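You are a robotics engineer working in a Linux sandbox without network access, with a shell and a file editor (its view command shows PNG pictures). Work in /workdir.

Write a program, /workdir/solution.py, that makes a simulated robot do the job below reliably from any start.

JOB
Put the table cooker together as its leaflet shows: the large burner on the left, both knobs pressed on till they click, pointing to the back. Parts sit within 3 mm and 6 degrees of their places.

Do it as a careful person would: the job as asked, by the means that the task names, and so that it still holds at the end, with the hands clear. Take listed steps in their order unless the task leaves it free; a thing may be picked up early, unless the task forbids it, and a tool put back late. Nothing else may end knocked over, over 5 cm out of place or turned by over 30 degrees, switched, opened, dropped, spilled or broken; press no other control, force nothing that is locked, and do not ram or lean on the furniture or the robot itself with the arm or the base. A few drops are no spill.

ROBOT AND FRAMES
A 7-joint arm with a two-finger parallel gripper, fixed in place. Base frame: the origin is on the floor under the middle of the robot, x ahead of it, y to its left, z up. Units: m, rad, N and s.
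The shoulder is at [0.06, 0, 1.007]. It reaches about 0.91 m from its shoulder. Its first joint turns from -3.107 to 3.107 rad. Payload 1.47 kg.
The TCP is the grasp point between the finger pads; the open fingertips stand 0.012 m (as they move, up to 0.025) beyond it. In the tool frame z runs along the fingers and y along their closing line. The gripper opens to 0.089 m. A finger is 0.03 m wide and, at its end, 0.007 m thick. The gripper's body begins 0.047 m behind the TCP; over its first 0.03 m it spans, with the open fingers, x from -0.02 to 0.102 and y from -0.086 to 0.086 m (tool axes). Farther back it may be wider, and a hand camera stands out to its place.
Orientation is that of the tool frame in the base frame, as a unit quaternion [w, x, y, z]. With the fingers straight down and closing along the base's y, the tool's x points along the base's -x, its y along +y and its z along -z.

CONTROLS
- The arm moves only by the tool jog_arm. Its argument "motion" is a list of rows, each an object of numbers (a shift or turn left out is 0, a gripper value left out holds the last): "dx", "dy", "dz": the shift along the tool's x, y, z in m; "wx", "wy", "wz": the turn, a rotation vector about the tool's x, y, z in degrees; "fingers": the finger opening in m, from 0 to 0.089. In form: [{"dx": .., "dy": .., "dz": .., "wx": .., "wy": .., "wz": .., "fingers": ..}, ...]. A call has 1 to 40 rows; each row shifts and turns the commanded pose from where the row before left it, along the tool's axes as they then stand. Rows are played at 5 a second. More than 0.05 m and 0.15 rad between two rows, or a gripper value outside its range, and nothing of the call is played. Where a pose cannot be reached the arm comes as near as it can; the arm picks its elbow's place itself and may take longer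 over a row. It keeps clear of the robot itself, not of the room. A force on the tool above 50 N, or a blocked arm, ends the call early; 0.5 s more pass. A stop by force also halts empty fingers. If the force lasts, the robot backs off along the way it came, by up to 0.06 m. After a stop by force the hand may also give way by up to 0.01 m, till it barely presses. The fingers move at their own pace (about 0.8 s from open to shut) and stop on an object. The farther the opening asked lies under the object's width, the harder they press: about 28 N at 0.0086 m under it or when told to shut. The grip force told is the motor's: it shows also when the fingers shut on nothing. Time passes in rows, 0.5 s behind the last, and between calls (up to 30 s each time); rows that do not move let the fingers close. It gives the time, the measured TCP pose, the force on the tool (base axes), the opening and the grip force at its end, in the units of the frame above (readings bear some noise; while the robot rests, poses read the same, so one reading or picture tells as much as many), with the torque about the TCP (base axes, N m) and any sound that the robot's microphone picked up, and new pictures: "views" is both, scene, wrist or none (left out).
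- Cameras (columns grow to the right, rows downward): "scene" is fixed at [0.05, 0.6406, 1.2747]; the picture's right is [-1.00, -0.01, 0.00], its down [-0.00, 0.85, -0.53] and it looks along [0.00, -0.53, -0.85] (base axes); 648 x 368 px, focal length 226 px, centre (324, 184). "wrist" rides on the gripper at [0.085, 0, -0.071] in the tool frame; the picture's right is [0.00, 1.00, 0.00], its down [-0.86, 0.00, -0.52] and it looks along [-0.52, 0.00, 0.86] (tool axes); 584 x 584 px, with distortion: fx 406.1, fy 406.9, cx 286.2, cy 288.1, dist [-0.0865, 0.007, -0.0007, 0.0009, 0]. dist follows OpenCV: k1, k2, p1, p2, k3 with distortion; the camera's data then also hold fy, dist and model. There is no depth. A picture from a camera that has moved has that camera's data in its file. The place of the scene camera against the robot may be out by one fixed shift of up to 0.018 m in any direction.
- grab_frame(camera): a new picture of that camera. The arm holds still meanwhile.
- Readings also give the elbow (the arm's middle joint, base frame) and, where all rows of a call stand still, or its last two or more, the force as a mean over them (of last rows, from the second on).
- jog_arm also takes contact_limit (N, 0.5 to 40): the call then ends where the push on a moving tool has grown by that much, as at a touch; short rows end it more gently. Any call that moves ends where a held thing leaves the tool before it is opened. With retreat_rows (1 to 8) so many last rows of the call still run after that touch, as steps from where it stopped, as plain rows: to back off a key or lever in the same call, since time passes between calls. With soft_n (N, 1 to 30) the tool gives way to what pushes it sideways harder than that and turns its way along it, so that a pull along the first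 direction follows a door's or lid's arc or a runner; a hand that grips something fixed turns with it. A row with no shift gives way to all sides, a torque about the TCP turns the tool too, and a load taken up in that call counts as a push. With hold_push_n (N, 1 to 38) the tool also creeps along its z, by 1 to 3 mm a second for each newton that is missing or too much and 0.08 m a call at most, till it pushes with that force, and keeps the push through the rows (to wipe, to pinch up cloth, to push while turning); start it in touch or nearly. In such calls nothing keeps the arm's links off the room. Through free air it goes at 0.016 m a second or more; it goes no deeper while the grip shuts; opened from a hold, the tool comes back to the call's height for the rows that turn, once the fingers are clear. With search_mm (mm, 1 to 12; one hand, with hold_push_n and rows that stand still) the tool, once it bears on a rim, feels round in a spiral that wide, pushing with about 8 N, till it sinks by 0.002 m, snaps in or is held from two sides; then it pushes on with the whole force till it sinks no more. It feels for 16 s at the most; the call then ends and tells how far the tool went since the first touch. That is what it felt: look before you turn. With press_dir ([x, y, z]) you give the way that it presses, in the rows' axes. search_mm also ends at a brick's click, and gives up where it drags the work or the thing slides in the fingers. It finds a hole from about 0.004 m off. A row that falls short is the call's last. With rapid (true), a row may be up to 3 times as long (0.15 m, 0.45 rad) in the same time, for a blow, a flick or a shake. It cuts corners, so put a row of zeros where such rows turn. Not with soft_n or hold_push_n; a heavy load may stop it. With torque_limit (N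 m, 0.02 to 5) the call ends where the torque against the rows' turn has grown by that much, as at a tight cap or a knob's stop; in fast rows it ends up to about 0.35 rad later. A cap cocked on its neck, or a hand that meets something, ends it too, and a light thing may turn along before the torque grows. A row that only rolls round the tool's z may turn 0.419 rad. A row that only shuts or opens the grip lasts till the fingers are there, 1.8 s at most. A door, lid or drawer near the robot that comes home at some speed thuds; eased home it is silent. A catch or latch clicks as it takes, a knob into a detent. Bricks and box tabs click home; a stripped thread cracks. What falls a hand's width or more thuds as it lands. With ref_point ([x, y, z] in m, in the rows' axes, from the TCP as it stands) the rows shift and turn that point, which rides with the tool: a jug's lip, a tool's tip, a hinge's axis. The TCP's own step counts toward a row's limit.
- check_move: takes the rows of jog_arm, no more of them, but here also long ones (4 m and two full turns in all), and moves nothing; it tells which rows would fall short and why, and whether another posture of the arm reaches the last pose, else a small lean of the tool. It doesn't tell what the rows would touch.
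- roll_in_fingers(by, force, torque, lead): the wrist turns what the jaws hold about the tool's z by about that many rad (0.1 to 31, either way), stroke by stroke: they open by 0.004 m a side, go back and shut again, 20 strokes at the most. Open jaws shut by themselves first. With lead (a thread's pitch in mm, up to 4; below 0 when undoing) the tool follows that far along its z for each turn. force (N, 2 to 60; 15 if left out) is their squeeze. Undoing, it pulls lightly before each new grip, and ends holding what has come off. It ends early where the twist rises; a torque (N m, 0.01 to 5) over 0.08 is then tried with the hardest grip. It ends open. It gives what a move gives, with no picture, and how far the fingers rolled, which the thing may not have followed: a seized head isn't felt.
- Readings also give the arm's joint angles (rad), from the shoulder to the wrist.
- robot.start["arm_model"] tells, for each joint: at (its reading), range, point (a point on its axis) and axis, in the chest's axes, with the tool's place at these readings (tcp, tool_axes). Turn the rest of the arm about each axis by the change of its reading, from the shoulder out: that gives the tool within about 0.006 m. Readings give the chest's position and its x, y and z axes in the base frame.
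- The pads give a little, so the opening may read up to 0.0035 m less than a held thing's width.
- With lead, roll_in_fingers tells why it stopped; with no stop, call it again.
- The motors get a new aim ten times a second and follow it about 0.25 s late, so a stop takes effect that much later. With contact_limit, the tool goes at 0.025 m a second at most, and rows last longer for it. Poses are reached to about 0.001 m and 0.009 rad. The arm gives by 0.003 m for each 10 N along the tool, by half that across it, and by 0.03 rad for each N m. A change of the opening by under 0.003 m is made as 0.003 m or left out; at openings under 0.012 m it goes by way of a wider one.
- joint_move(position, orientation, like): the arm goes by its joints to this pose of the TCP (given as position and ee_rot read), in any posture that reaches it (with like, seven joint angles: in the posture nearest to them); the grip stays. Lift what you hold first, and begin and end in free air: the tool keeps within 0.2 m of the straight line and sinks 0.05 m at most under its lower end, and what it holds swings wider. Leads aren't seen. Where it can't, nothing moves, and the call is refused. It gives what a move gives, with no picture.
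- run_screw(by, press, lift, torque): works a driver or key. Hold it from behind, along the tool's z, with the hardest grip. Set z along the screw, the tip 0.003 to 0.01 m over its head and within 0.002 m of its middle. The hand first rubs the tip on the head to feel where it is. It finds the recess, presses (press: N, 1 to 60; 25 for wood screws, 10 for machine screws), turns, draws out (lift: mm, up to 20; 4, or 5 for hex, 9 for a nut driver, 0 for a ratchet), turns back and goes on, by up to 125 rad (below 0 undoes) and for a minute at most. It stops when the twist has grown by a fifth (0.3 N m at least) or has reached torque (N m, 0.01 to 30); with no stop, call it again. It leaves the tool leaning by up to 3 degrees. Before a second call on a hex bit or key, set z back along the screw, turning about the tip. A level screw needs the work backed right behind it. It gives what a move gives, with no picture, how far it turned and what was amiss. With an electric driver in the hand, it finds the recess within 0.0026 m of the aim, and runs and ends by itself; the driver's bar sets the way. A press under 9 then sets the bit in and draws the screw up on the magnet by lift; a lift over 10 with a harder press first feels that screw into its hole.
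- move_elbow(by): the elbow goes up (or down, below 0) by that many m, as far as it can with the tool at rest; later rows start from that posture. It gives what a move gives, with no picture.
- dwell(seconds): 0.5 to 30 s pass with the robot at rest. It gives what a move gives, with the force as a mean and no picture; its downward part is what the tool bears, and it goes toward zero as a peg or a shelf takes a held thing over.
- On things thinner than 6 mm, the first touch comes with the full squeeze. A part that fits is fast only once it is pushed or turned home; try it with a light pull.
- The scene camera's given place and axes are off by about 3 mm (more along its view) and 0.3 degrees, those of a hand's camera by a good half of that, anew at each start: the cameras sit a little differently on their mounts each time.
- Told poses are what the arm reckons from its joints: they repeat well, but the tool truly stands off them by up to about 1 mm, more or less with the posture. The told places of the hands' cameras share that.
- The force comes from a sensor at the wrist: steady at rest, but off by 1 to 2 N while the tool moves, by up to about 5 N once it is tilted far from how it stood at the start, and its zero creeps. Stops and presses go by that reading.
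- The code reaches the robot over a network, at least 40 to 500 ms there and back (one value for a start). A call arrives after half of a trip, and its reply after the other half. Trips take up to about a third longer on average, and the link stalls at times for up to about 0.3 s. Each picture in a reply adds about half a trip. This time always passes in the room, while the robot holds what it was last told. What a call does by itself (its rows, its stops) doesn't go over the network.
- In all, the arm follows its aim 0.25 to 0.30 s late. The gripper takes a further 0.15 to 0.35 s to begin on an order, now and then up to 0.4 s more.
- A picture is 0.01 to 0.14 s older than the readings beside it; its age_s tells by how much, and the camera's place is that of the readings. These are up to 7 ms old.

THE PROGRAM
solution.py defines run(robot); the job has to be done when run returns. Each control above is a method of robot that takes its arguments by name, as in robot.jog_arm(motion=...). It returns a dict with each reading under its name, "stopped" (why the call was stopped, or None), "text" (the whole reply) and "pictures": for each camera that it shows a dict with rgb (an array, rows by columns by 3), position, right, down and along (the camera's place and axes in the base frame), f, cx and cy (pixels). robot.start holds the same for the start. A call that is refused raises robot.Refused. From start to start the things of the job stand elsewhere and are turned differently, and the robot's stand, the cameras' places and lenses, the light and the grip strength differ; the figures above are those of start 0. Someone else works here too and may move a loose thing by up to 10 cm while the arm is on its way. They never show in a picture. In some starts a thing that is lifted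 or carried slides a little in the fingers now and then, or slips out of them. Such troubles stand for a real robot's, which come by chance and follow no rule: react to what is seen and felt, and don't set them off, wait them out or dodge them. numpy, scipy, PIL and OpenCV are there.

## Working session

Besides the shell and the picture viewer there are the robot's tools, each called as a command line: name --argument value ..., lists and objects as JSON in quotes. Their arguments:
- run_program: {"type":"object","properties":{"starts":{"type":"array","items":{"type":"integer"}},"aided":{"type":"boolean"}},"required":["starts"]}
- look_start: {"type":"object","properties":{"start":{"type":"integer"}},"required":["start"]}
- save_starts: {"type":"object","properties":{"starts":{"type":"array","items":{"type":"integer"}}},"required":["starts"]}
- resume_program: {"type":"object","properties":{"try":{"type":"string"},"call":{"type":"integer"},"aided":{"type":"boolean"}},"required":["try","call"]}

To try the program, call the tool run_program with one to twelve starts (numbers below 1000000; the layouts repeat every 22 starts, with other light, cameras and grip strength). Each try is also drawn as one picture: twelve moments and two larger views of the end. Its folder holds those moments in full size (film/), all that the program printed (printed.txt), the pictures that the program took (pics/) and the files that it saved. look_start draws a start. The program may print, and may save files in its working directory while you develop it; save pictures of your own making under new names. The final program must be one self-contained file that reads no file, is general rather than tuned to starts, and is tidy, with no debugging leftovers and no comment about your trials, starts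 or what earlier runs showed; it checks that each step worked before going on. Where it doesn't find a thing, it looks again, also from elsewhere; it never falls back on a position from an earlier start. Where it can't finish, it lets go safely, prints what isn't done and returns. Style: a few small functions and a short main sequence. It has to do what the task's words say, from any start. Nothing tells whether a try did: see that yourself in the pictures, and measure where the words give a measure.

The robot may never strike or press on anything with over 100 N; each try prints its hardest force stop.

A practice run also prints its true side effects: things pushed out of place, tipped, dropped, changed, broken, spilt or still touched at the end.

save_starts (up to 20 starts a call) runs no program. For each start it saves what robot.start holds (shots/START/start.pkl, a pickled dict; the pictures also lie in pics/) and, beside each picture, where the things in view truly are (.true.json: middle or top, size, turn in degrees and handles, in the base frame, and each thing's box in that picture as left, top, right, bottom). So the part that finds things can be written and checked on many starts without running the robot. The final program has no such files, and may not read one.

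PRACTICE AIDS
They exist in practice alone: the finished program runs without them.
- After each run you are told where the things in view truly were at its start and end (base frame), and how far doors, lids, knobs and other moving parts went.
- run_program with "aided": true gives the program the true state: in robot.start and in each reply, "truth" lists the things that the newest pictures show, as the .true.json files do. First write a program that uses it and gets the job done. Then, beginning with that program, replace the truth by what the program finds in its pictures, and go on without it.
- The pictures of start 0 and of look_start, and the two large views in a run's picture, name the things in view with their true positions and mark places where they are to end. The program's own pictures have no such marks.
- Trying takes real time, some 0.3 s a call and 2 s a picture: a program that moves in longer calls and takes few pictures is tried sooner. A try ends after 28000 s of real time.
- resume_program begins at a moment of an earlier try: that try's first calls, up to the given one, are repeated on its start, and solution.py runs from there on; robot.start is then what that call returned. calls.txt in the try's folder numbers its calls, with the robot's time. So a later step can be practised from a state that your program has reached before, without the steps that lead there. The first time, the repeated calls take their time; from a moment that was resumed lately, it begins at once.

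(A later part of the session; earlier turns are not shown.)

View /workdir/m_scene_a.png

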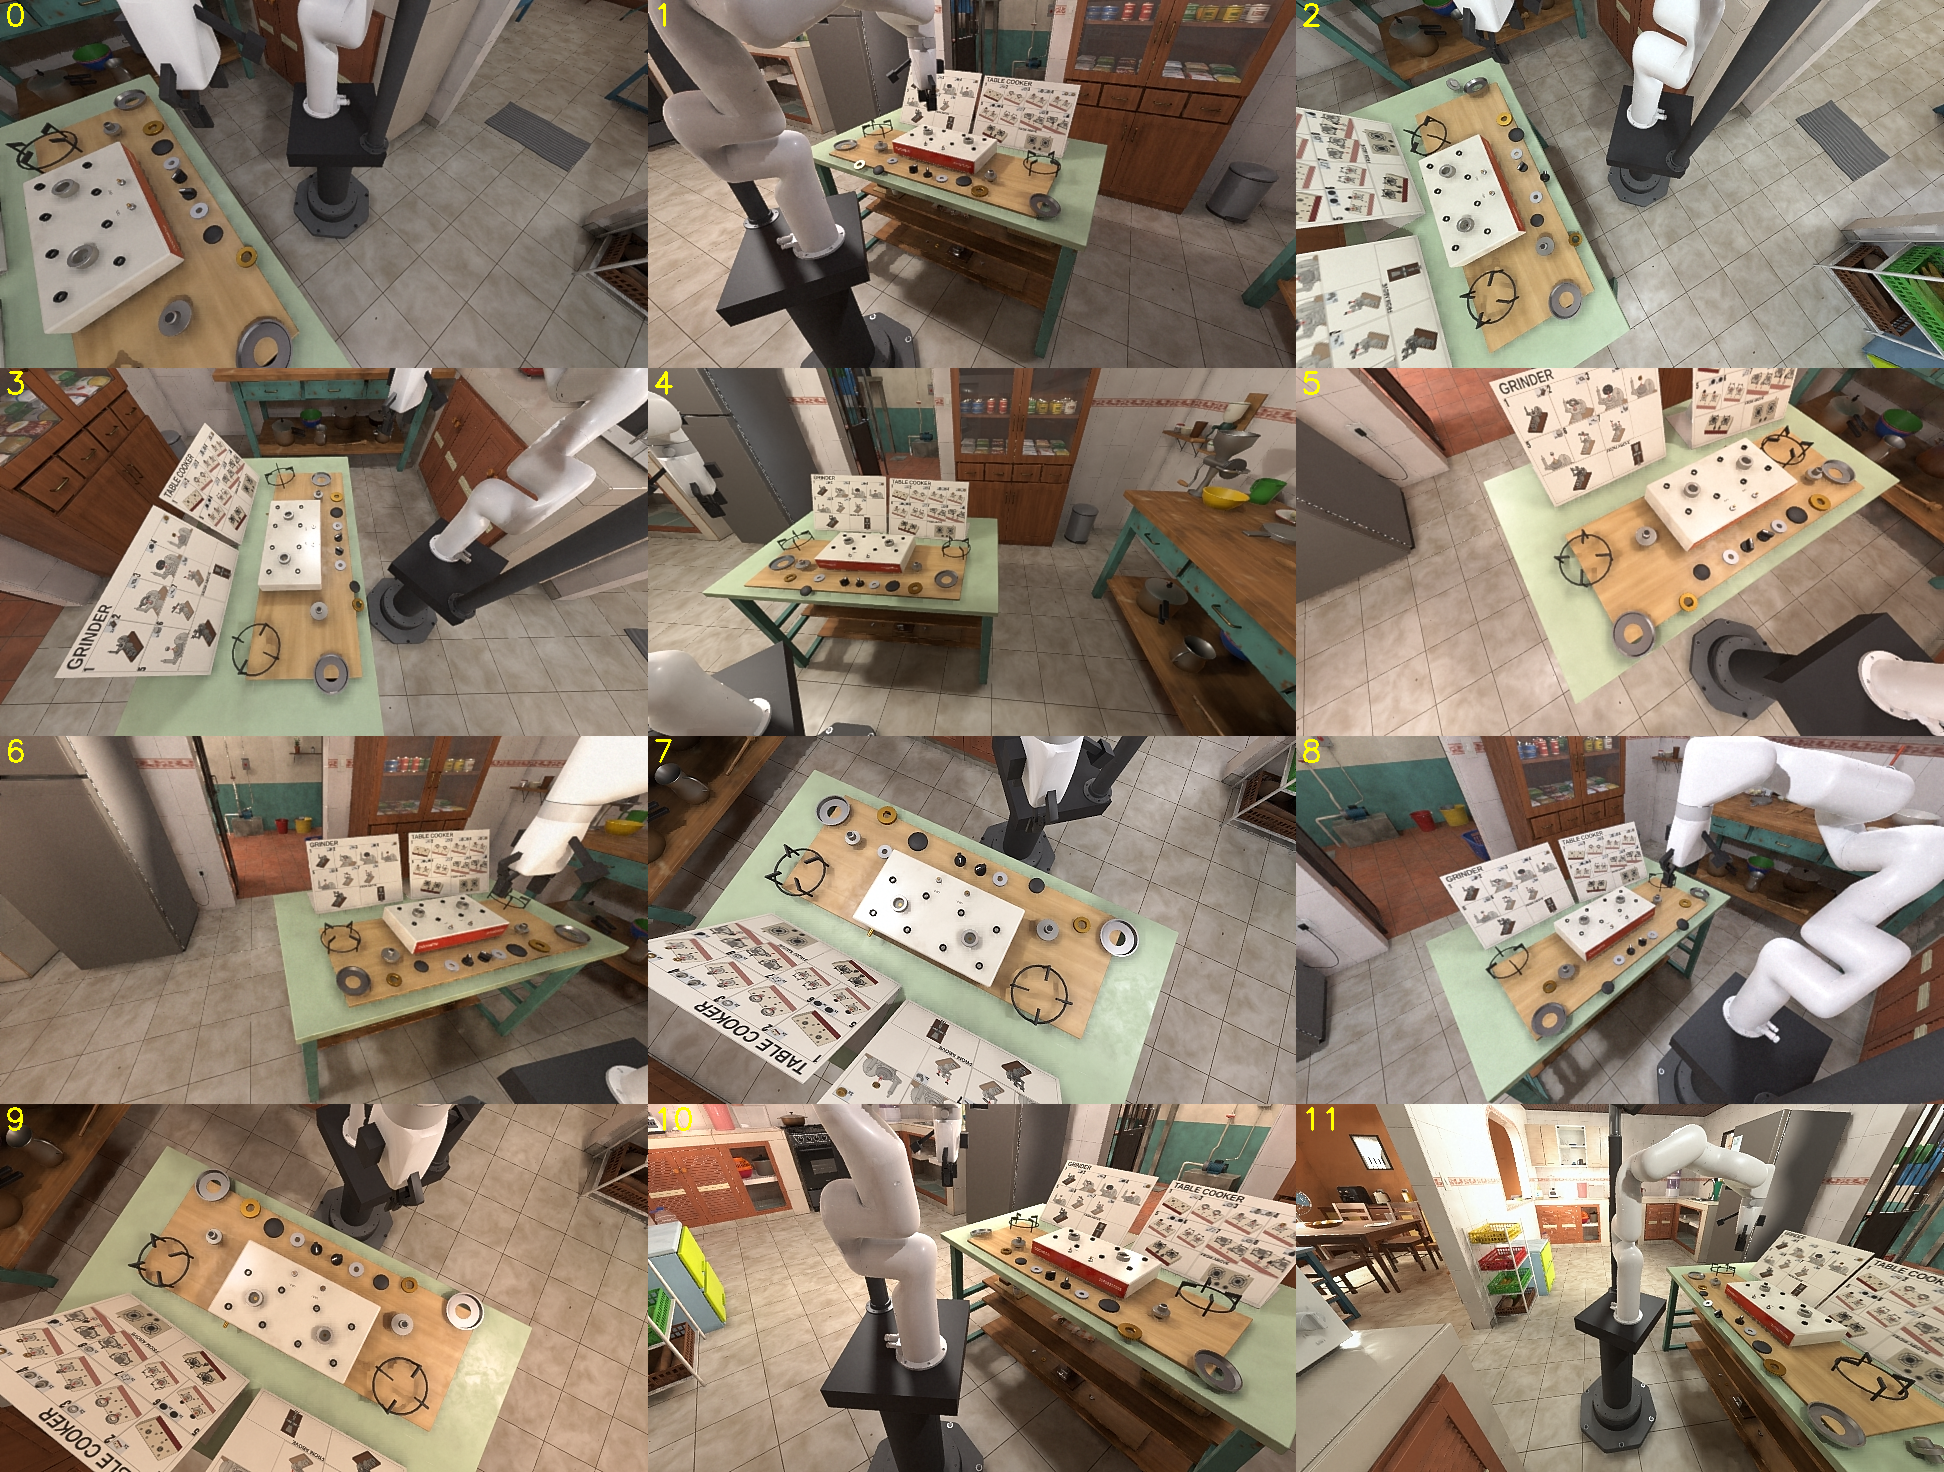

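View /workdir/m_wrist.png

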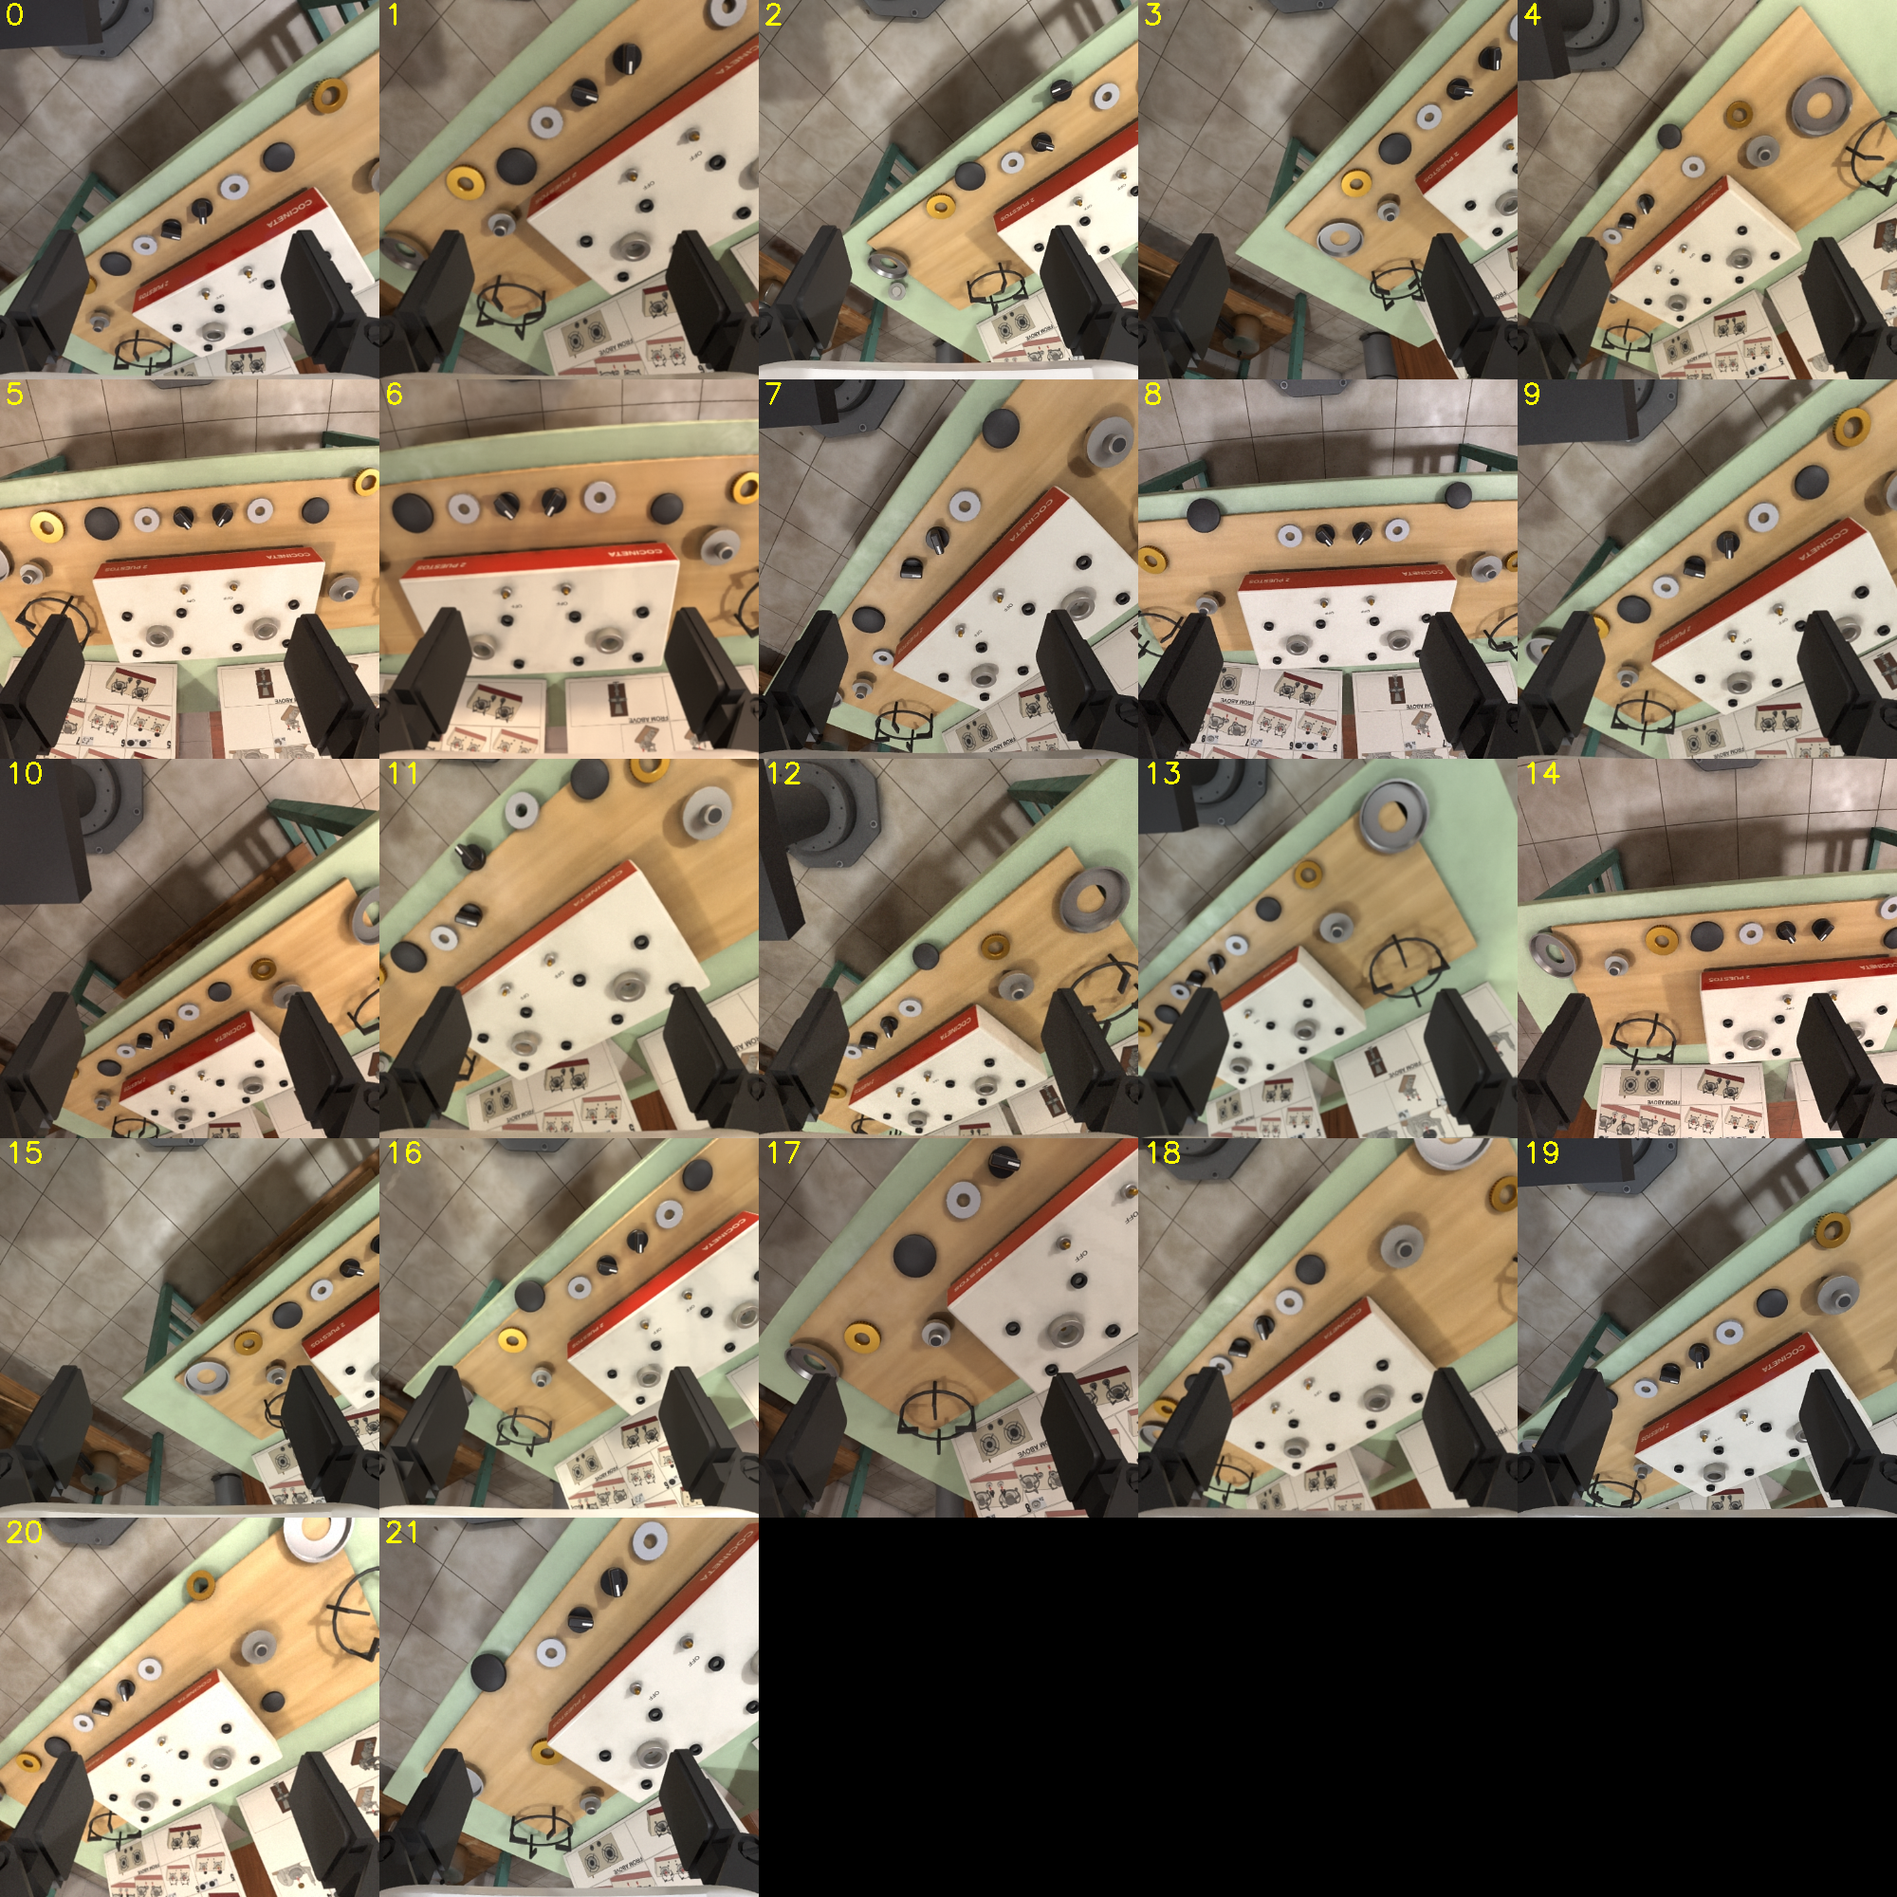

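```bash
cd /workdir; python3 - <<'E'
import json
for s in [2,3]:
    print(sorted(set(t['name'] for c in ['scene','wrist'] for t in json.load(open(f'shots/{s}/pics/000_{c}.true.json'))['things'])))
E
cat > tab.py <<'E'
import json,pickle,numpy as np
def things(s):
    T={}
    for c in ['scene','wrist']:
        for t in json.load(open(f'shots/{s}/pics/000_{c}.true.json'))['things']:
            T.setdefault((t['name'],tuple(t['centre'])),t)
    return list(T.values())
if __name__=='__main__':
  for s in range(22):
    L=things(s)
    b=[t for t in L if t['name']=='cooker parts board']
    if not b: print(s,'none');continue
    b=b[0]
    a=np.radians(b['yaw']);R=np.array([[np.cos(a),np.sin(a)],[-np.sin(a),np.cos(a)]])
    print('==',s,b['centre'],b['yaw'],b['size'],b['foot_top_z'])
    o=[]
    for t in sorted(L,key=lambda t:t['name']):
        if t is b: continue
        p=R@(np.array(t['centre'][:2])-b['centre'][:2])*1000-[0,60]
        n=''.join(w[0] for w in t['name'].split()[:-1])+t['name'].split()[-1]
        o.append('%s(%d,%d%s%s)'%(n,*p,' y%d'%((t['yaw']-b['yaw']+180)%360-180) if n in('gknob','psupport','tcbody') else '',' T%d z%.3f'%(t['tilt'],t['centre'][2]) if t['tilt'] else (' LOW' if t['foot_top_z'][0]<.75 else '')))
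    print(' '.join(o))
E
python3 tab.py
```

```text
['drip dish', 'gas knob', 'knob bezel', 'large burner base', 'large burner cap', 'large flame ring', 'pan support', 'small burner base', 'small burner cap', 'small flame ring']
['drip dish', 'gas knob', 'knob bezel', 'large burner base', 'large burner cap', 'large flame ring', 'pan support', 'small burner base', 'small burner cap', 'small flame ring']
== 0 [0.512, 0.415, 0.746] -50.0 [0.9, 0.335, 0.012] [0.74, 0.752]
ddish(-436,-159) ddish(442,-178) gknob(-33,-184 y-35) gknob(30,-185 y35) kbezel(-94,-184) kbezel(91,-186) lbbase(-286,-62) lbcap(167,-186) lfring(263,-192) psupport(338,58 y14) sbbase(314,-98) sbcap(-171,-183) sfring(-267,-218) tcbody(0,0 y0)
== 1 [0.492, 0.297, 0.746] -51.0 [0.9, 0.335, 0.012] [0.74, 0.752]
ddish(-431,-149) ddish(458,-171 T13 z0.757) gknob(-32,-185 y-35) gknob(32,-185 y35) kbezel(-154,-162) kbezel(92,-185) lbbase(-265,-106) lbcap(170,-162) lfring(247,-193) psupport(-404,24 y-160) psupport(389,47 y113) sbbase(249,-110) sbcap(-158,-238 T24 z0.754) sfring(-250,-242 T21 z0.752) tcbody(0,0 y0)
2 none
3 none
4 none
== 5 [0.584, 0.058, 0.746] -85.0 [0.9, 0.335, 0.012] [0.74, 0.752]
ddish(-420,-211) ddish(412,-141) gknob(-32,-184 y-35) gknob(31,-185 y35) kbezel(-93,-185) kbezel(92,-185) lbbase(-261,-21) lbcap(169,-185) lfring(264,-190) psupport(-434,4 y-74 T7 z0.775) psupport(314,13 y-175) sbbase(318,-109) sbcap(-188,-178) sfring(-266,-220) tcbody(0,0 y0)
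== 6 [0.562, 0.086, 0.746] -85.0 [0.9, 0.335, 0.012] [0.74, 0.752]
ddish(-412,-156) ddish(441,-178) gknob(-32,-184 y-35) gknob(31,-185 y35) kbezel(-94,-184) kbezel(92,-185) lbbase(-264,-103) lbcap(169,-186) lfring(264,-192) psupport(-394,10 y171) psupport(418,60 y-8 T7 z0.775) sbbase(272,-116) sbcap(-186,-161) sfring(-295,-183) tcbody(1,0 y0)
== 7 [0.417, 0.437, 0.746] -38.0 [0.9, 0.335, 0.012] [0.74, 0.752]
ddish(-446,-171) ddish(442,-162) gknob(-33,-184 y-35) gknob(30,-185 y35) kbezel(-94,-184) kbezel(238,-114) lbbase(-265,-103) lbcap(169,-185) lfring(291,-220) psupport(-307,54 y54) psupport(406,44 y95) sbbase(332,-107) sbcap(-194,-212) sfring(-347,-161) tcbody(0,0 y0)
== 8 [0.589, 0.083, 0.746] -87.0 [0.9, 0.335, 0.012] [0.74, 0.752]
ddish(-390,-207) ddish(489,-150 T8 z0.753) gknob(-30,-185 y-35) gknob(33,-184 y35) kbezel(-91,-186) kbezel(93,-185) lbbase(-264,-107) lbcap(238,-231 T23 z0.756) lfring(364,-152) psupport(-392,70 y-128 T7 z0.775) psupport(414,32 y77) sbbase(277,-51) sbcap(-192,-242 T22 z0.753) sfring(-334,-110) tcbody(0,0 y0)
== 9 [0.418, 0.401, 0.746] -51.0 [0.9, 0.335, 0.012] [0.74, 0.752]
ddish(-402,-218) ddish(389,-213) gknob(-31,-184 y-35) gknob(32,-185 y35) kbezel(-92,-185) kbezel(93,-184) lbbase(-265,-106) lbcap(170,-183) lfring(258,-203) psupport(-325,35 y125) psupport(379,44 y-93) sbbase(297,-80) sbcap(-169,-185) sfring(-241,-214) tcbody(0,1 y0)
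10 none
== 11 [0.558, 0.281, 0.746] -52.0 [0.9, 0.335, 0.012] [0.74, 0.752]
ddish(-401,-159) ddish(421,-217) gknob(-28,-241 y-171 T28 z0.759) gknob(33,-184 y35) kbezel(-116,-239 T23 z0.752) kbezel(94,-184) lbbase(-287,-108) lbcap(172,-198) lfring(255,-225) psupport(-435,25 y167 T7 z0.775) psupport(331,-4 y-87) sbbase(493,-72 T125 z0.760) sbcap(-200,-217) sfring(-263,-192) tcbody(0,0 y0)
12 none
13 none
14 none
15 none
== 16 [0.503, 0.3, 0.746] -47.0 [0.9, 0.335, 0.012] [0.74, 0.752]
ddish(-410,-203) ddish(484,-185 T9 z0.753) gknob(-32,-185 y-35) gknob(31,-186 y35) kbezel(-93,-184) kbezel(92,-186) lbbase(-282,-135) lbcap(170,-234 T22 z0.756) lfring(264,-191) psupport(-367,42 y-80) psupport(448,8 y-73 T7 z0.775) sbbase(282,-91) sbcap(-158,-203) sfring(-287,-230 T31 z0.755) tcbody(0,0 y0)
== 17 [0.411, 0.42, 0.746] -47.0 [0.9, 0.335, 0.012] [0.74, 0.752]
ddish(-396,-209) ddish(453,-169 T15 z0.758) gknob(-53,-242 y-83 T27 z0.759) gknob(32,-184 y35) kbezel(-93,-184) kbezel(92,-184) lbbase(-248,-100) lbcap(187,-175) lfring(343,-143) psupport(-366,64 y-107) psupport(372,59 y4) sbbase(244,-74) sbcap(-216,-193) tcbody(0,0 y0)
== 18 [0.535, 0.413, 0.746] -46.0 [0.9, 0.335, 0.012] [0.74, 0.752]
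ddish(-403,-211) ddish(387,-162) gknob(-33,-185 y-35) gknob(31,-184 y35) kbezel(-94,-184) kbezel(92,-185) lbbase(-269,-140) lbcap(169,-185) lfring(277,-198) psupport(-427,54 y79 T7 z0.775) psupport(394,30 y176) sbbase(479,-114 LOW) sbcap(-153,-197) sfring(-415,-95) tcbody(0,0 y0)
== 19 [0.525, 0.364, 0.746] -50.0 [0.9, 0.335, 0.012] [0.74, 0.752]
ddish(-444,-113) ddish(434,-202) gknob(-31,-184 y-35) gknob(32,-184 y35) kbezel(-92,-184) kbezel(93,-184) lbbase(-247,-146) lbcap(178,-217) lfring(310,-218) psupport(-361,68 y113) psupport(423,13 y35) sbbase(269,-26) sbcap(-170,-184) sfring(-285,-224) tcbody(0,1 y0)
20 none
== 21 [0.462, 0.397, 0.746] -41.0 [0.9, 0.335, 0.012] [0.74, 0.752]
ddish(-419,-214) ddish(415,-157) gknob(-31,-185 y-35) gknob(33,-184 y35) kbezel(-92,-185) kbezel(93,-184) lbbase(-264,-107) lbcap(181,-235 T19 z0.755) lfring(240,-71) psupport(-324,58 y144) psupport(423,59 y61 T7 z0.775) sbbase(278,69) sbcap(-199,-184) sfring(-264,-191) tcbody(0,0 y0)
```

```bash
cd /workdir; cat > lib0.py <<'E'
import numpy as np, cv2, pickle
from scipy.spatial.transform import Rotation as Rot
def quat2R(q): return Rot.from_quat([q[1],q[2],q[3],q[0]]).as_matrix()
def R2quat(R):
    q=Rot.from_matrix(R).as_quat(); return [q[3],q[0],q[1],q[2]]
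def Rz(a): return Rot.from_euler('z',a).as_matrix()
def down(yaw,pitch=0.):
    """tool pointing down; camera looks along heading yaw; pitch>0 swings the fingers toward the heading"""
    return Rz(yaw)@Rot.from_euler('y',-pitch).as_matrix()@np.diag([-1.,1,-1])
class Arm:
    def __init__(s,robot):
        s.r=robot; s.last=robot.start; s.n=0
    @property
    def p(s): return np.array(s.last['position'])
    @property
    def R(s): return quat2R(s.last['ee_rot'])
    def rows(s,p,R,step=.045,rstep=.14):
        p0,R0=s.p,s.R
        rv=Rot.from_matrix(R0.T@R).as_rotvec()
        n=int(max(1,np.ceil(np.linalg.norm(p-p0)/step),np.ceil(np.linalg.norm(rv)/rstep)))
        out=[]
        for i in range(n):
            Ri=R0@Rot.from_rotvec(rv*i/n).as_matrix()
            d=Ri.T@(p-p0)/n; w=np.degrees(rv/n)
            out.append(dict(dx=d[0],dy=d[1],dz=d[2],wx=w[0],wy=w[1],wz=w[2]))
        return out
    def go(s,p,R,step=.045,fingers=None,**k):
        rows=s.rows(np.array(p,float),R,step)
        if fingers is not None: rows[0]['fingers']=fingers
        for i in range(0,len(rows),40): s.last=s.r.jog_arm(motion=rows[i:i+40],**k)
        print('go',np.round(p,4),'err',np.round((s.p-p)*1000,1),'rot %.2f'%np.degrees(Rot.from_matrix(s.R.T@R).magnitude()),s.last['stopped'],'t',s.last['clock'])
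        return s.last
    def snap(s,name,cam='wrist'):
        r=s.r.grab_frame(camera=cam); pic=r['pictures'][cam]
        pickle.dump(dict(pic=pic,truth=r.get('truth'),p=s.p,R=s.R),open(name+'.pkl','wb'))
        cv2.imwrite(name+'.png',pic['rgb'][...,::-1]); return r
E
cat lib0.py > solution.py; cat >> solution.py <<'E'
def run(robot):
    a=Arm(robot)
    T=robot.start['truth']
    print(type(T), T if not isinstance(T,list) else T[:2])
    B=np.array([0.622,0.09,0]); yaw=np.radians(-85); RB=Rz(yaw); head=yaw+np.pi/2
    W=lambda x,y,z:B+RB@[x,y,z]
    for i,(x,y,z,pt) in enumerate([(0.2,-0.05,1.15,.5),(0.2,0.08,1.12,.5),(0.12,0.13,1.08,.5),(0.28,0.13,1.08,.5),(0.12,0.11,1.0,.45),(0.28,0.11,1.0,.45),(-0.2,-0.05,1.15,.5)]):
        r=a.go(W(x,y,z),down(head,pt))
        if i==0: print(r['text'])
        r=a.snap('leaf%d'%i)
        if i==0: print(r['text']); print(r.keys())
E
```

```text
(no output)
```

run_program --starts '[6]' --aided true

```text
start 6: the program ran to its end; ended at 16 s after 14 calls; force stops 0; side effects: none; picture: runs/004_start6/film.png
truly, at the start (base frame, m): drip dish middle [0.43, 0.489, 0.758], turned -72.0 degrees; large burner base middle [0.496, 0.346, 0.773], turned -85.0 degrees; large flame ring middle [0.453, -0.189, 0.757], turned -85.0 degrees; large burner cap middle [0.451, -0.094, 0.758], turned -85.0 degrees; pan support middle [0.598, 0.485, 0.781], turned 86.0 degrees; knob bezel middle [0.43, 0.169, 0.756], turned -85.0 degrees; drip dish middle [0.482, -0.364, 0.758], turned 41.0 degrees; small burner base middle [0.529, -0.19, 0.773], turned -26.0 degrees; small flame ring middle [0.413, 0.37, 0.757], turned 145.0 degrees; small burner cap middle [0.445, 0.263, 0.758], turned 46.0 degrees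; pan support middle [0.718, -0.32, 0.775], turned -93.0 degrees; knob bezel middle [0.445, -0.017, 0.756], turned -85.0 degrees; gas knob middle [0.435, 0.108, 0.765], turned -120.0 degrees; gas knob middle [0.44, 0.044, 0.765], turned -50.0 degrees; table cooker body middle [0.622, 0.09, 0.793], turned -85.0 degrees; cooker parts board middle [0.562, 0.086, 0.746], turned -85.0 degrees
truly, at the end (base frame, m): drip dish middle [0.43, 0.489, 0.758], turned -72.0 degrees; large burner base middle [0.496, 0.346, 0.773], turned -85.0 degrees; large flame ring middle [0.453, -0.189, 0.757], turned -85.0 degrees; large burner cap middle [0.451, -0.094, 0.758], turned -85.0 degrees; pan support middle [0.598, 0.485, 0.781], turned 86.0 degrees; knob bezel middle [0.43, 0.169, 0.756], turned -85.0 degrees; drip dish middle [0.482, -0.364, 0.758], turned 41.0 degrees; small burner base middle [0.529, -0.19, 0.773], turned -26.0 degrees; small flame ring middle [0.413, 0.37, 0.757], turned 145.0 degrees; small burner cap middle [0.445, 0.263, 0.758], turned 46.0 degrees; pan support middle [0.718, -0.32, 0.775], turned -93.0 degrees; knob bezel middle [0.445, -0.017, 0.756], turned -85.0 degrees; gas knob middle [0.435, 0.108, 0.765], turned -120.0 degrees; gas knob middle [0.44, 0.044, 0.765], turned -50.0 degrees; table cooker body middle [0.622, 0.09, 0.793], turned -85.0 degrees; cooker parts board middle [0.562, 0.086, 0.746], turned -85.0 degrees
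<class 'list'> [{'name': 'drip dish', 'centre': [0.43, 0.489, 0.758], 'size': [0.101, 0.101, 0.013], 'yaw': -72.0, 'tilt': 0, 'foot_top_z': [0.752, 0.765]}, {'name': 'large burner base', 'centre': [0.496, 0.346, 0.773], 'size': [0.058, 0.058, 0.041], 'yaw': -85.0, 'tilt': 0, 'foot_top_z': [0.752, 0.793]}]
go [ 0.5896 -0.1136  1.15  ] err [ 0.2  0.5 -0.1] rot 0.34 None t 2.2
clock: 2.2
position: [0.5898, -0.1131, 1.1499]
ee_rot: [0.247, -0.045, 0.968, 0.012]
wrist_force: [-0.1, 0.4, 0.1]
torque: [-0.04, 0.01, -0.03]
finger_gap: 0.0888
gripper_force: 0.1
joint angles: [1.353, -0.702, -1.164, 1.805, -0.712, 1.15, -2.978]
elbow: [0.0701, -0.179, 1.2439]
joints allow a turn about the tool's z of: [6.283, -0.175]
chest position: [-0.0001, 0.0001, 1.0071]
chest axes: [[1.0, 0.0, 0.0], [0.0, 1.0, -0.0001], [0.0, 0.0001, 1.0]]
taken
dict_keys(['stopped', 'text', 'taken', 'truth', 'pictures'])
go [ 0.7191 -0.1023  1.12  ] err [-0.  -0.8  0. ] rot 0.21 None t 3.7
go [ 0.762  -0.0182  1.08  ] err [ 0.1 -1.1  0.4] rot 0.17 None t 5.8
go [ 0.7759 -0.1776  1.08  ] err [0.2 1.2 0.1] rot 0.17 None t 8.3
go [ 0.742 -0.02   1.   ] err [-0.2 -0.9 -0.3] rot 0.14 None t 9.8
go [ 0.756  -0.1793  1.    ] err [ 0.9  1.5 -0.7] rot 0.25 None t 12.2
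go [0.5548 0.2849 1.15  ] err [ 0.5 -1.5 -1.5] rot 0.24 None t 16.1
```

```bash
cd /workdir; ls runs/004_start6 runs/004_start6/*/; cat runs/004_start6/calls.txt; cd runs/004_start6; python3 -c "
import cv2,numpy as np,glob
f=sorted(glob.glob('**/leaf*.png',recursive=True));print(f)
ims=[cv2.imread(x)[::-1,::-1] for x in f]
cv2.imwrite('/workdir/v.png',np.vstack([np.hstack(ims[0:3]),np.hstack(ims[3:6])]))"
```

```text
runs/004_start6:
calls.txt
film
film.png
leaf0.pkl
leaf0.png
leaf1.pkl
leaf1.png
leaf2.pkl
leaf2.png
leaf3.pkl
leaf3.png
leaf4.pkl
leaf4.png
leaf5.pkl
leaf5.png
leaf6.pkl
leaf6.png
pics
printed.txt
solution.py

runs/004_start6/film/:
00_0s.png
01_0s.png
02_6s.png
03_6s.png
04_6s.png
05_6s.png
06_12s.png
07_12s.png
08_12s.png
09_12s.png
10_16s.png
11_16s.png

runs/004_start6/pics/:
000_scene.json
000_scene.png
000_wrist.json
000_wrist.png
002_wrist.json
002_wrist.png
004_wrist.json
004_wrist.png
007_wrist.json
007_wrist.png
009_wrist.json
009_wrist.png
011_wrist.json
011_wrist.png
014_wrist.json
014_wrist.png
016_wrist.json
016_wrist.png
1 2.2 s jog_arm
2 2.3 s grab_frame
3 3.7 s jog_arm
4 3.8 s grab_frame
5 5.8 s jog_arm
6 5.8 s grab_frame
7 8.3 s jog_arm
8 8.4 s grab_frame
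9 9.8 s jog_arm
10 9.9 s grab_frame
11 12.2 s jog_arm
12 12.3 s grab_frame
13 16.1 s jog_arm
14 16.2 s grab_frame
['leaf0.png', 'leaf1.png', 'leaf2.png', 'leaf3.png', 'leaf4.png', 'leaf5.png', 'leaf6.png']
```

View /workdir/v.png

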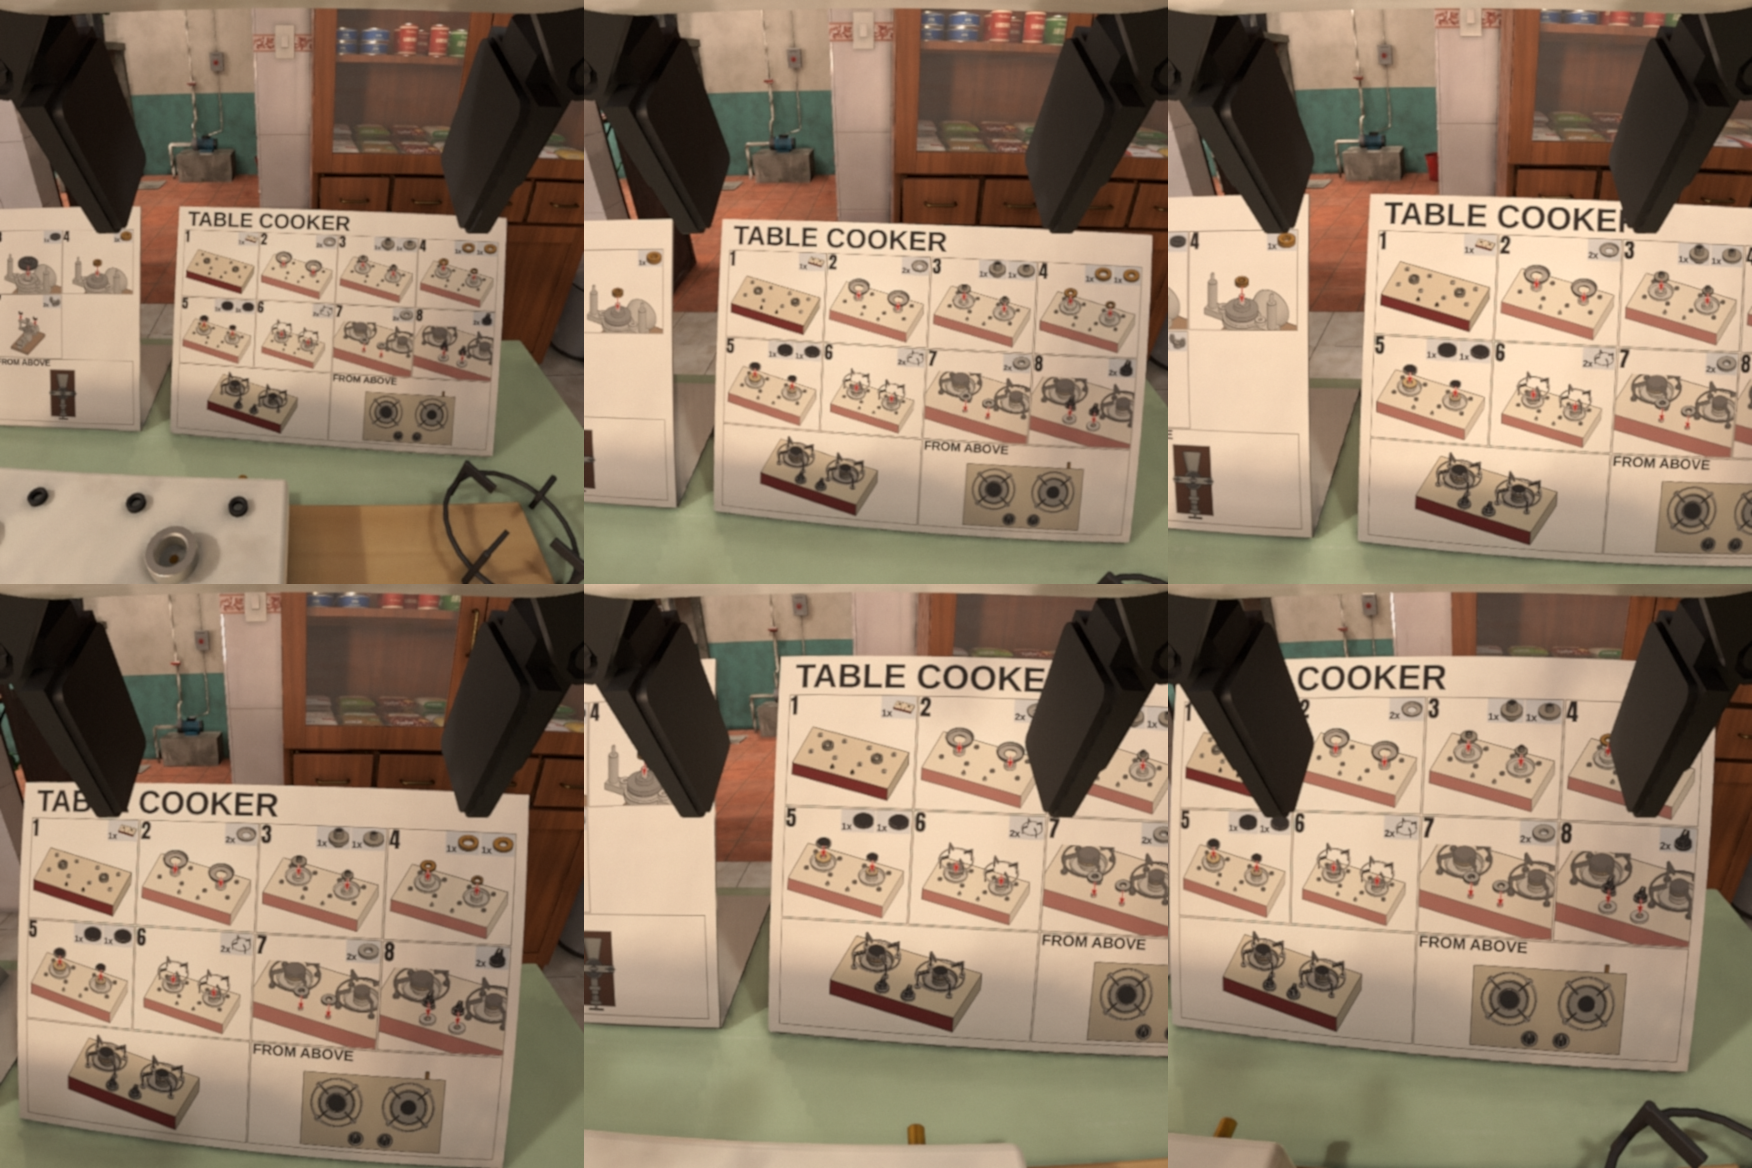

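```bash
cd /workdir; cat >> lib0.py <<'E'
CAM=np.array([0.085,0,-0.071])
def view(target,head,elev,dist,pitch):
    """camera at dist from the target, elevation elev (deg)"""
    e=np.radians(elev); R=down(head,np.radians(pitch))
    c=np.array(target)-dist*np.array([np.cos(head)*np.cos(e),np.sin(head)*np.cos(e),-np.sin(e)])
    return c-R@CAM,R
E
cat lib0.py > solution.py; cat >> solution.py <<'E'
def run(robot):
    a=Arm(robot)
    T=robot.start['truth']
    B=np.array([0.649,0.086,0]); yaw=np.radians(-87); RB=Rz(yaw); head=yaw+np.pi/2
    W=lambda x,y,z:B+RB@[x,y,z]
    def shot(name,t,dh,elev,dist,pitch,via=0.95):
        p,R=view(t,head+np.radians(dh),elev,dist,pitch)
        if via:
            a.go([*a.p[:2],max(a.p[2],via)],a.R); a.go([*p[:2],max(p[2],via)],R)
        a.go(p,R); a.snap(name)
    a.go([.45,.08,1.05],down(head))
    print(a.last['text'])
    shot('lbase_side',W(-.264,-.107,.77),0,22,.2,30)
    shot('lbase_top',W(-.264,-.107,.77),0,80,.16,0,0)
    shot('sbase_side',W(.277,-.051,.77),0,22,.2,30)
    shot('sbase_top',W(.277,-.051,.77),0,80,.16,0,0)
    shot('lring_side',W(.364,-.152,.757),0,25,.2,30)
    shot('lring_top',W(.364,-.152,.757),0,80,.15,0,0)
    shot('lcap_side',W(.238,-.231,.757),0,25,.2,30)
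    shot('knob_side',W(0,-.185,.765),0,30,.22,30)
    shot('knob_top',W(0.03,-.185,.765),0,80,.17,0,0)
    shot('spindle_side',W(0,-.07,.82),0,22,.19,30)
    shot('spindle_top',W(0,-.07,.82),0,80,.13,0,0)
    shot('mountL_top',W(-.095,.03,.82),0,80,.16,0,0)
    shot('mountL_side',W(-.095,.03,.82),0,22,.2,30,0)
    shot('mountR_top',W(.095,.03,.82),0,80,.16,0,0)
    shot('body_top',W(0,0,.82),0,70,.3,0,0)
    shot('sup_side',W(.414,.032,.78),0,22,.26,30)
    shot('sup_top',W(.414,.032,.78),0,75,.2,0,0)
    shot('dish_side',W(-.39,-.207,.758),0,25,.2,30)
    shot('dish_top',W(-.39,-.207,.758),0,80,.16,0,0)
E
```

```text
(no output)
```

run_program --starts '[8]' --aided true

```text
start 8: the program ran to its end; ended at 67 s after 55 calls; force stops 0; side effects: none; picture: runs/005_start8/film.png
truly, at the start (base frame, m): drip dish middle [0.421, 0.465, 0.758], turned -174.0 degrees; large burner base middle [0.528, 0.345, 0.773], turned -87.0 degrees; large flame ring middle [0.516, -0.286, 0.757], turned -33.0 degrees; large burner cap middle [0.43, -0.164, 0.756], turned 33.0 degrees; pan support middle [0.699, 0.482, 0.775], turned 145.0 degrees; knob bezel middle [0.458, 0.168, 0.756], turned -87.0 degrees; drip dish middle [0.524, -0.411, 0.753], turned -88.0 degrees; small burner base middle [0.612, -0.194, 0.773], turned -96.0 degrees; small flame ring middle [0.521, 0.414, 0.757], turned 26.0 degrees; small burner cap middle [0.397, 0.266, 0.753], turned 129.0 degrees; pan support middle [0.703, -0.326, 0.781], turned -10.0 degrees; knob bezel middle [0.469, -0.017, 0.756], turned -87.0 degrees; gas knob middle [0.462, 0.107, 0.765], turned -122.0 degrees; gas knob middle [0.466, 0.043, 0.765], turned -52.0 degrees; table cooker body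 middle [0.649, 0.086, 0.793], turned -87.0 degrees; cooker parts board middle [0.589, 0.083, 0.746], turned -87.0 degrees
truly, at the end (base frame, m): drip dish middle [0.421, 0.465, 0.758], turned -174.0 degrees; large burner base middle [0.528, 0.345, 0.773], turned -87.0 degrees; large flame ring middle [0.516, -0.286, 0.757], turned -33.0 degrees; large burner cap middle [0.43, -0.164, 0.756], turned 33.0 degrees; pan support middle [0.699, 0.482, 0.775], turned 145.0 degrees; knob bezel middle [0.458, 0.168, 0.756], turned -87.0 degrees; drip dish middle [0.524, -0.411, 0.753], turned -88.0 degrees; small burner base middle [0.612, -0.194, 0.773], turned -96.0 degrees; small flame ring middle [0.521, 0.414, 0.757], turned 26.0 degrees; small burner cap middle [0.397, 0.266, 0.753], turned 129.0 degrees; knob bezel middle [0.469, -0.017, 0.756], turned -87.0 degrees; gas knob middle [0.462, 0.107, 0.765], turned -122.0 degrees; gas knob middle [0.466, 0.043, 0.765], turned -52.0 degrees; cooker parts board middle [0.589, 0.083, 0.746], turned -87.0 degrees
xes: [[1.0, 0.0, 0.0], [0.0, 1.0, 0.0], [0.0, 0.0, 1.0]]
go [0.4499 0.0806 1.0502] err [ 0.7 -1.  -0.1] rot 0.52 None t 2.0
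go [0.4521 0.34   0.95  ] err [ 0.2  0.1 -0.8] rot 0.20 None t 4.1
go [0.4521 0.34   0.8259] err [ 1.4 -0.2  0.6] rot 0.15 None t 5.3
go [0.5855 0.347  0.8566] err [-0.6  1.   0.2] rot 0.09 None t 6.9
go [0.5849 0.348  0.95  ] err [-0.4 -0.2 -0.3] rot 0.16 None t 8.3
go [ 0.5363 -0.1973  0.95  ] err [ 0.6  0.2 -0.8] rot 0.38 None t 11.5
go [ 0.5363 -0.1973  0.8259] err [ 0.9 -1.5  1.2] rot 0.26 None t 13.5
go [ 0.6697 -0.1903  0.8566] err [-0.6  0.7 -0.2] rot 0.16 None t 15.2
go [ 0.6691 -0.1896  0.95  ] err [ 0.3 -0.7  0.1] rot 0.28 None t 16.7
go [ 0.4442 -0.2892  0.95  ] err [ 0.5 -0.3  1.4] rot 0.71 None t 18.8
go [ 0.4442 -0.2892  0.8225] err [-1.000e-01 -7.000e-01  1.221e+02] rot 0.22 None t 19.6
go [ 0.5751 -0.2824  0.8337] err [-0.6 -1.3 -1.4] rot 0.27 None t 21.9
go [ 0.5745 -0.2837  0.95  ] err [ 0.7  1.9 -0.7] rot 0.11 None t 24.0
go [ 0.3587 -0.1675  0.95  ] err [0.1 0.2 0.4] rot 0.50 None t 25.8
go [ 0.3587 -0.1675  0.8225] err [-0.7  0.1  0.3] rot 0.59 None t 27.3
go [ 0.358  -0.1674  0.95  ] err [ 0.   0.9 -0.4] rot 0.26 None t 28.7
go [0.383  0.0721 0.95  ] err [ 0.3 -0.6  0.8] rot 0.31 None t 31.2
go [0.383  0.0721 0.856 ] err [-0.5  0.5 -0.8] rot 0.22 None t 33.2
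go [0.5212 0.0493 0.8614] err [-0.4 -0.4  0.8] rot 0.19 None t 35.5
go [0.5208 0.0489 0.95  ] err [ 0.8  0.6 -0.4] rot 0.11 None t 37.5
go [0.5121 0.0788 0.95  ] err [-1.1 -0.5 -0.6] rot 0.37 None t 38.9
go [0.5121 0.0788 0.8722] err [0.9 0.2 0.7] rot 0.38 None t 39.9
go [0.6414 0.0856 0.877 ] err [-0.7  0.5 -1.1] rot 0.37 None t 41.4
go [0.7311 0.1854 0.9066] err [ 1.  -1.1  1.2] rot 0.16 None t 43.7
go [0.5978 0.1784 0.8759] err [-0.5  0.4 -1.4] rot 0.34 None t 46.2
go [ 0.7411 -0.0043  0.9066] err [0.9 0.3 0.4] rot 0.26 None t 48.2
go [0.6314 0.0851 1.0309] err [-0.2  1.1 -0.2] rot 0.19 None t 50.8
go [0.6312 0.0862 1.0307] err [0.1 0.  0.1] rot 0.11 None t 51.8
go [ 0.5708 -0.3327  0.95  ] err [ 0.3 16.4  3.3] rot 1.41 None t 55.2
go [ 0.5708 -0.3327  0.8584] err [ 0.6 13.3 82.8] rot 1.26 None t 56.0
go [ 0.7358 -0.324   0.9022] err [-145.8    4.3   34.3] rot 25.66 None t 57.7
go [ 0.59   -0.3197  0.95  ] err [-0.2  0.  -0.3] rot 0.00 None t 59.5
go [0.3498 0.4609 0.95  ] err [-0.6 -0.7  1.8] rot 0.45 None t 64.6
go [0.3498 0.4609 0.8235] err [  0.3  -1.5 103.4] rot 0.42 None t 65.6
go [0.479  0.4676 0.8446] err [-78.7  -5.8  51.9] rot 19.02 None t 66.7
```

```bash
cd /workdir; cat > mont.py <<'E'
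import sys,cv2,numpy as np
# mont.py ncols size flip files...
n=int(sys.argv[1]);sz=int(sys.argv[2]);fl=int(sys.argv[3])
ims=[]
for f in sys.argv[4:]:
    im=cv2.imread(f)
    if fl: im=im[::-1,::-1]
    im=cv2.resize(im,(sz,int(sz*im.shape[0]/im.shape[1])),interpolation=cv2.INTER_AREA if sz<im.shape[1] else cv2.INTER_CUBIC).copy()
    cv2.putText(im,f.split('/')[-1][:-4],(5,18),0,.6,(0,255,255),2);ims.append(im)
H=max(i.shape[0] for i in ims)
ims=[np.pad(i,((0,H-i.shape[0]),(0,0),(0,0))) for i in ims]
while len(ims)%n: ims.append(ims[0]*0)
cv2.imwrite('/workdir/v.png',np.vstack([np.hstack(ims[i:i+n]) for i in range(0,len(ims),n)]))
E
cd runs/005_start8; python3 ../../mont.py 3 584 1 lbase_side.png lbase_top.png sbase_side.png lring_top.png lcap_side.png knob_side.png knob_top.png spindle_side.png spindle_top.png; head -20 printed.txt
```

```text
go [0.45 0.08 1.05] err [-0.1  0.6  0.2] rot 0.50 None t 1.2
clock: 1.2
position: [0.4499, 0.0806, 1.0502]
ee_rot: [-0.003, -0.023, 1.0, 0.0]
wrist_force: [0.0, -0.3, 0.0]
torque: [0.04, -0.01, -0.01]
finger_gap: 0.0888
gripper_force: 0.1
joint angles: [1.553, -0.667, -1.011, 2.047, -0.55, 1.508, -2.489]
elbow: [0.102, -0.1599, 1.2541]
joints allow a turn about the tool's z of: [5.934, -1.047]
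chest position: [0.0, 0.0, 1.0068]
chest axes: [[1.0, 0.0, 0.0], [0.0, 1.0, 0.0], [0.0, 0.0, 1.0]]
go [0.4499 0.0806 1.0502] err [ 0.7 -1.  -0.1] rot 0.52 None t 2.0
go [0.4521 0.34   0.95  ] err [ 0.2  0.1 -0.8] rot 0.20 None t 4.1
go [0.4521 0.34   0.8259] err [ 1.4 -0.2  0.6] rot 0.15 None t 5.3
go [0.5855 0.347  0.8566] err [-0.6  1.   0.2] rot 0.09 None t 6.9
go [0.5849 0.348  0.95  ] err [-0.4 -0.2 -0.3] rot 0.16 None t 8.3
go [ 0.5363 -0.1973  0.95  ] err [ 0.6  0.2 -0.8] rot 0.38 None t 11.5
go [ 0.5363 -0.1973  0.8259] err [ 0.9 -1.5  1.2] rot 0.26 None t 13.5
```

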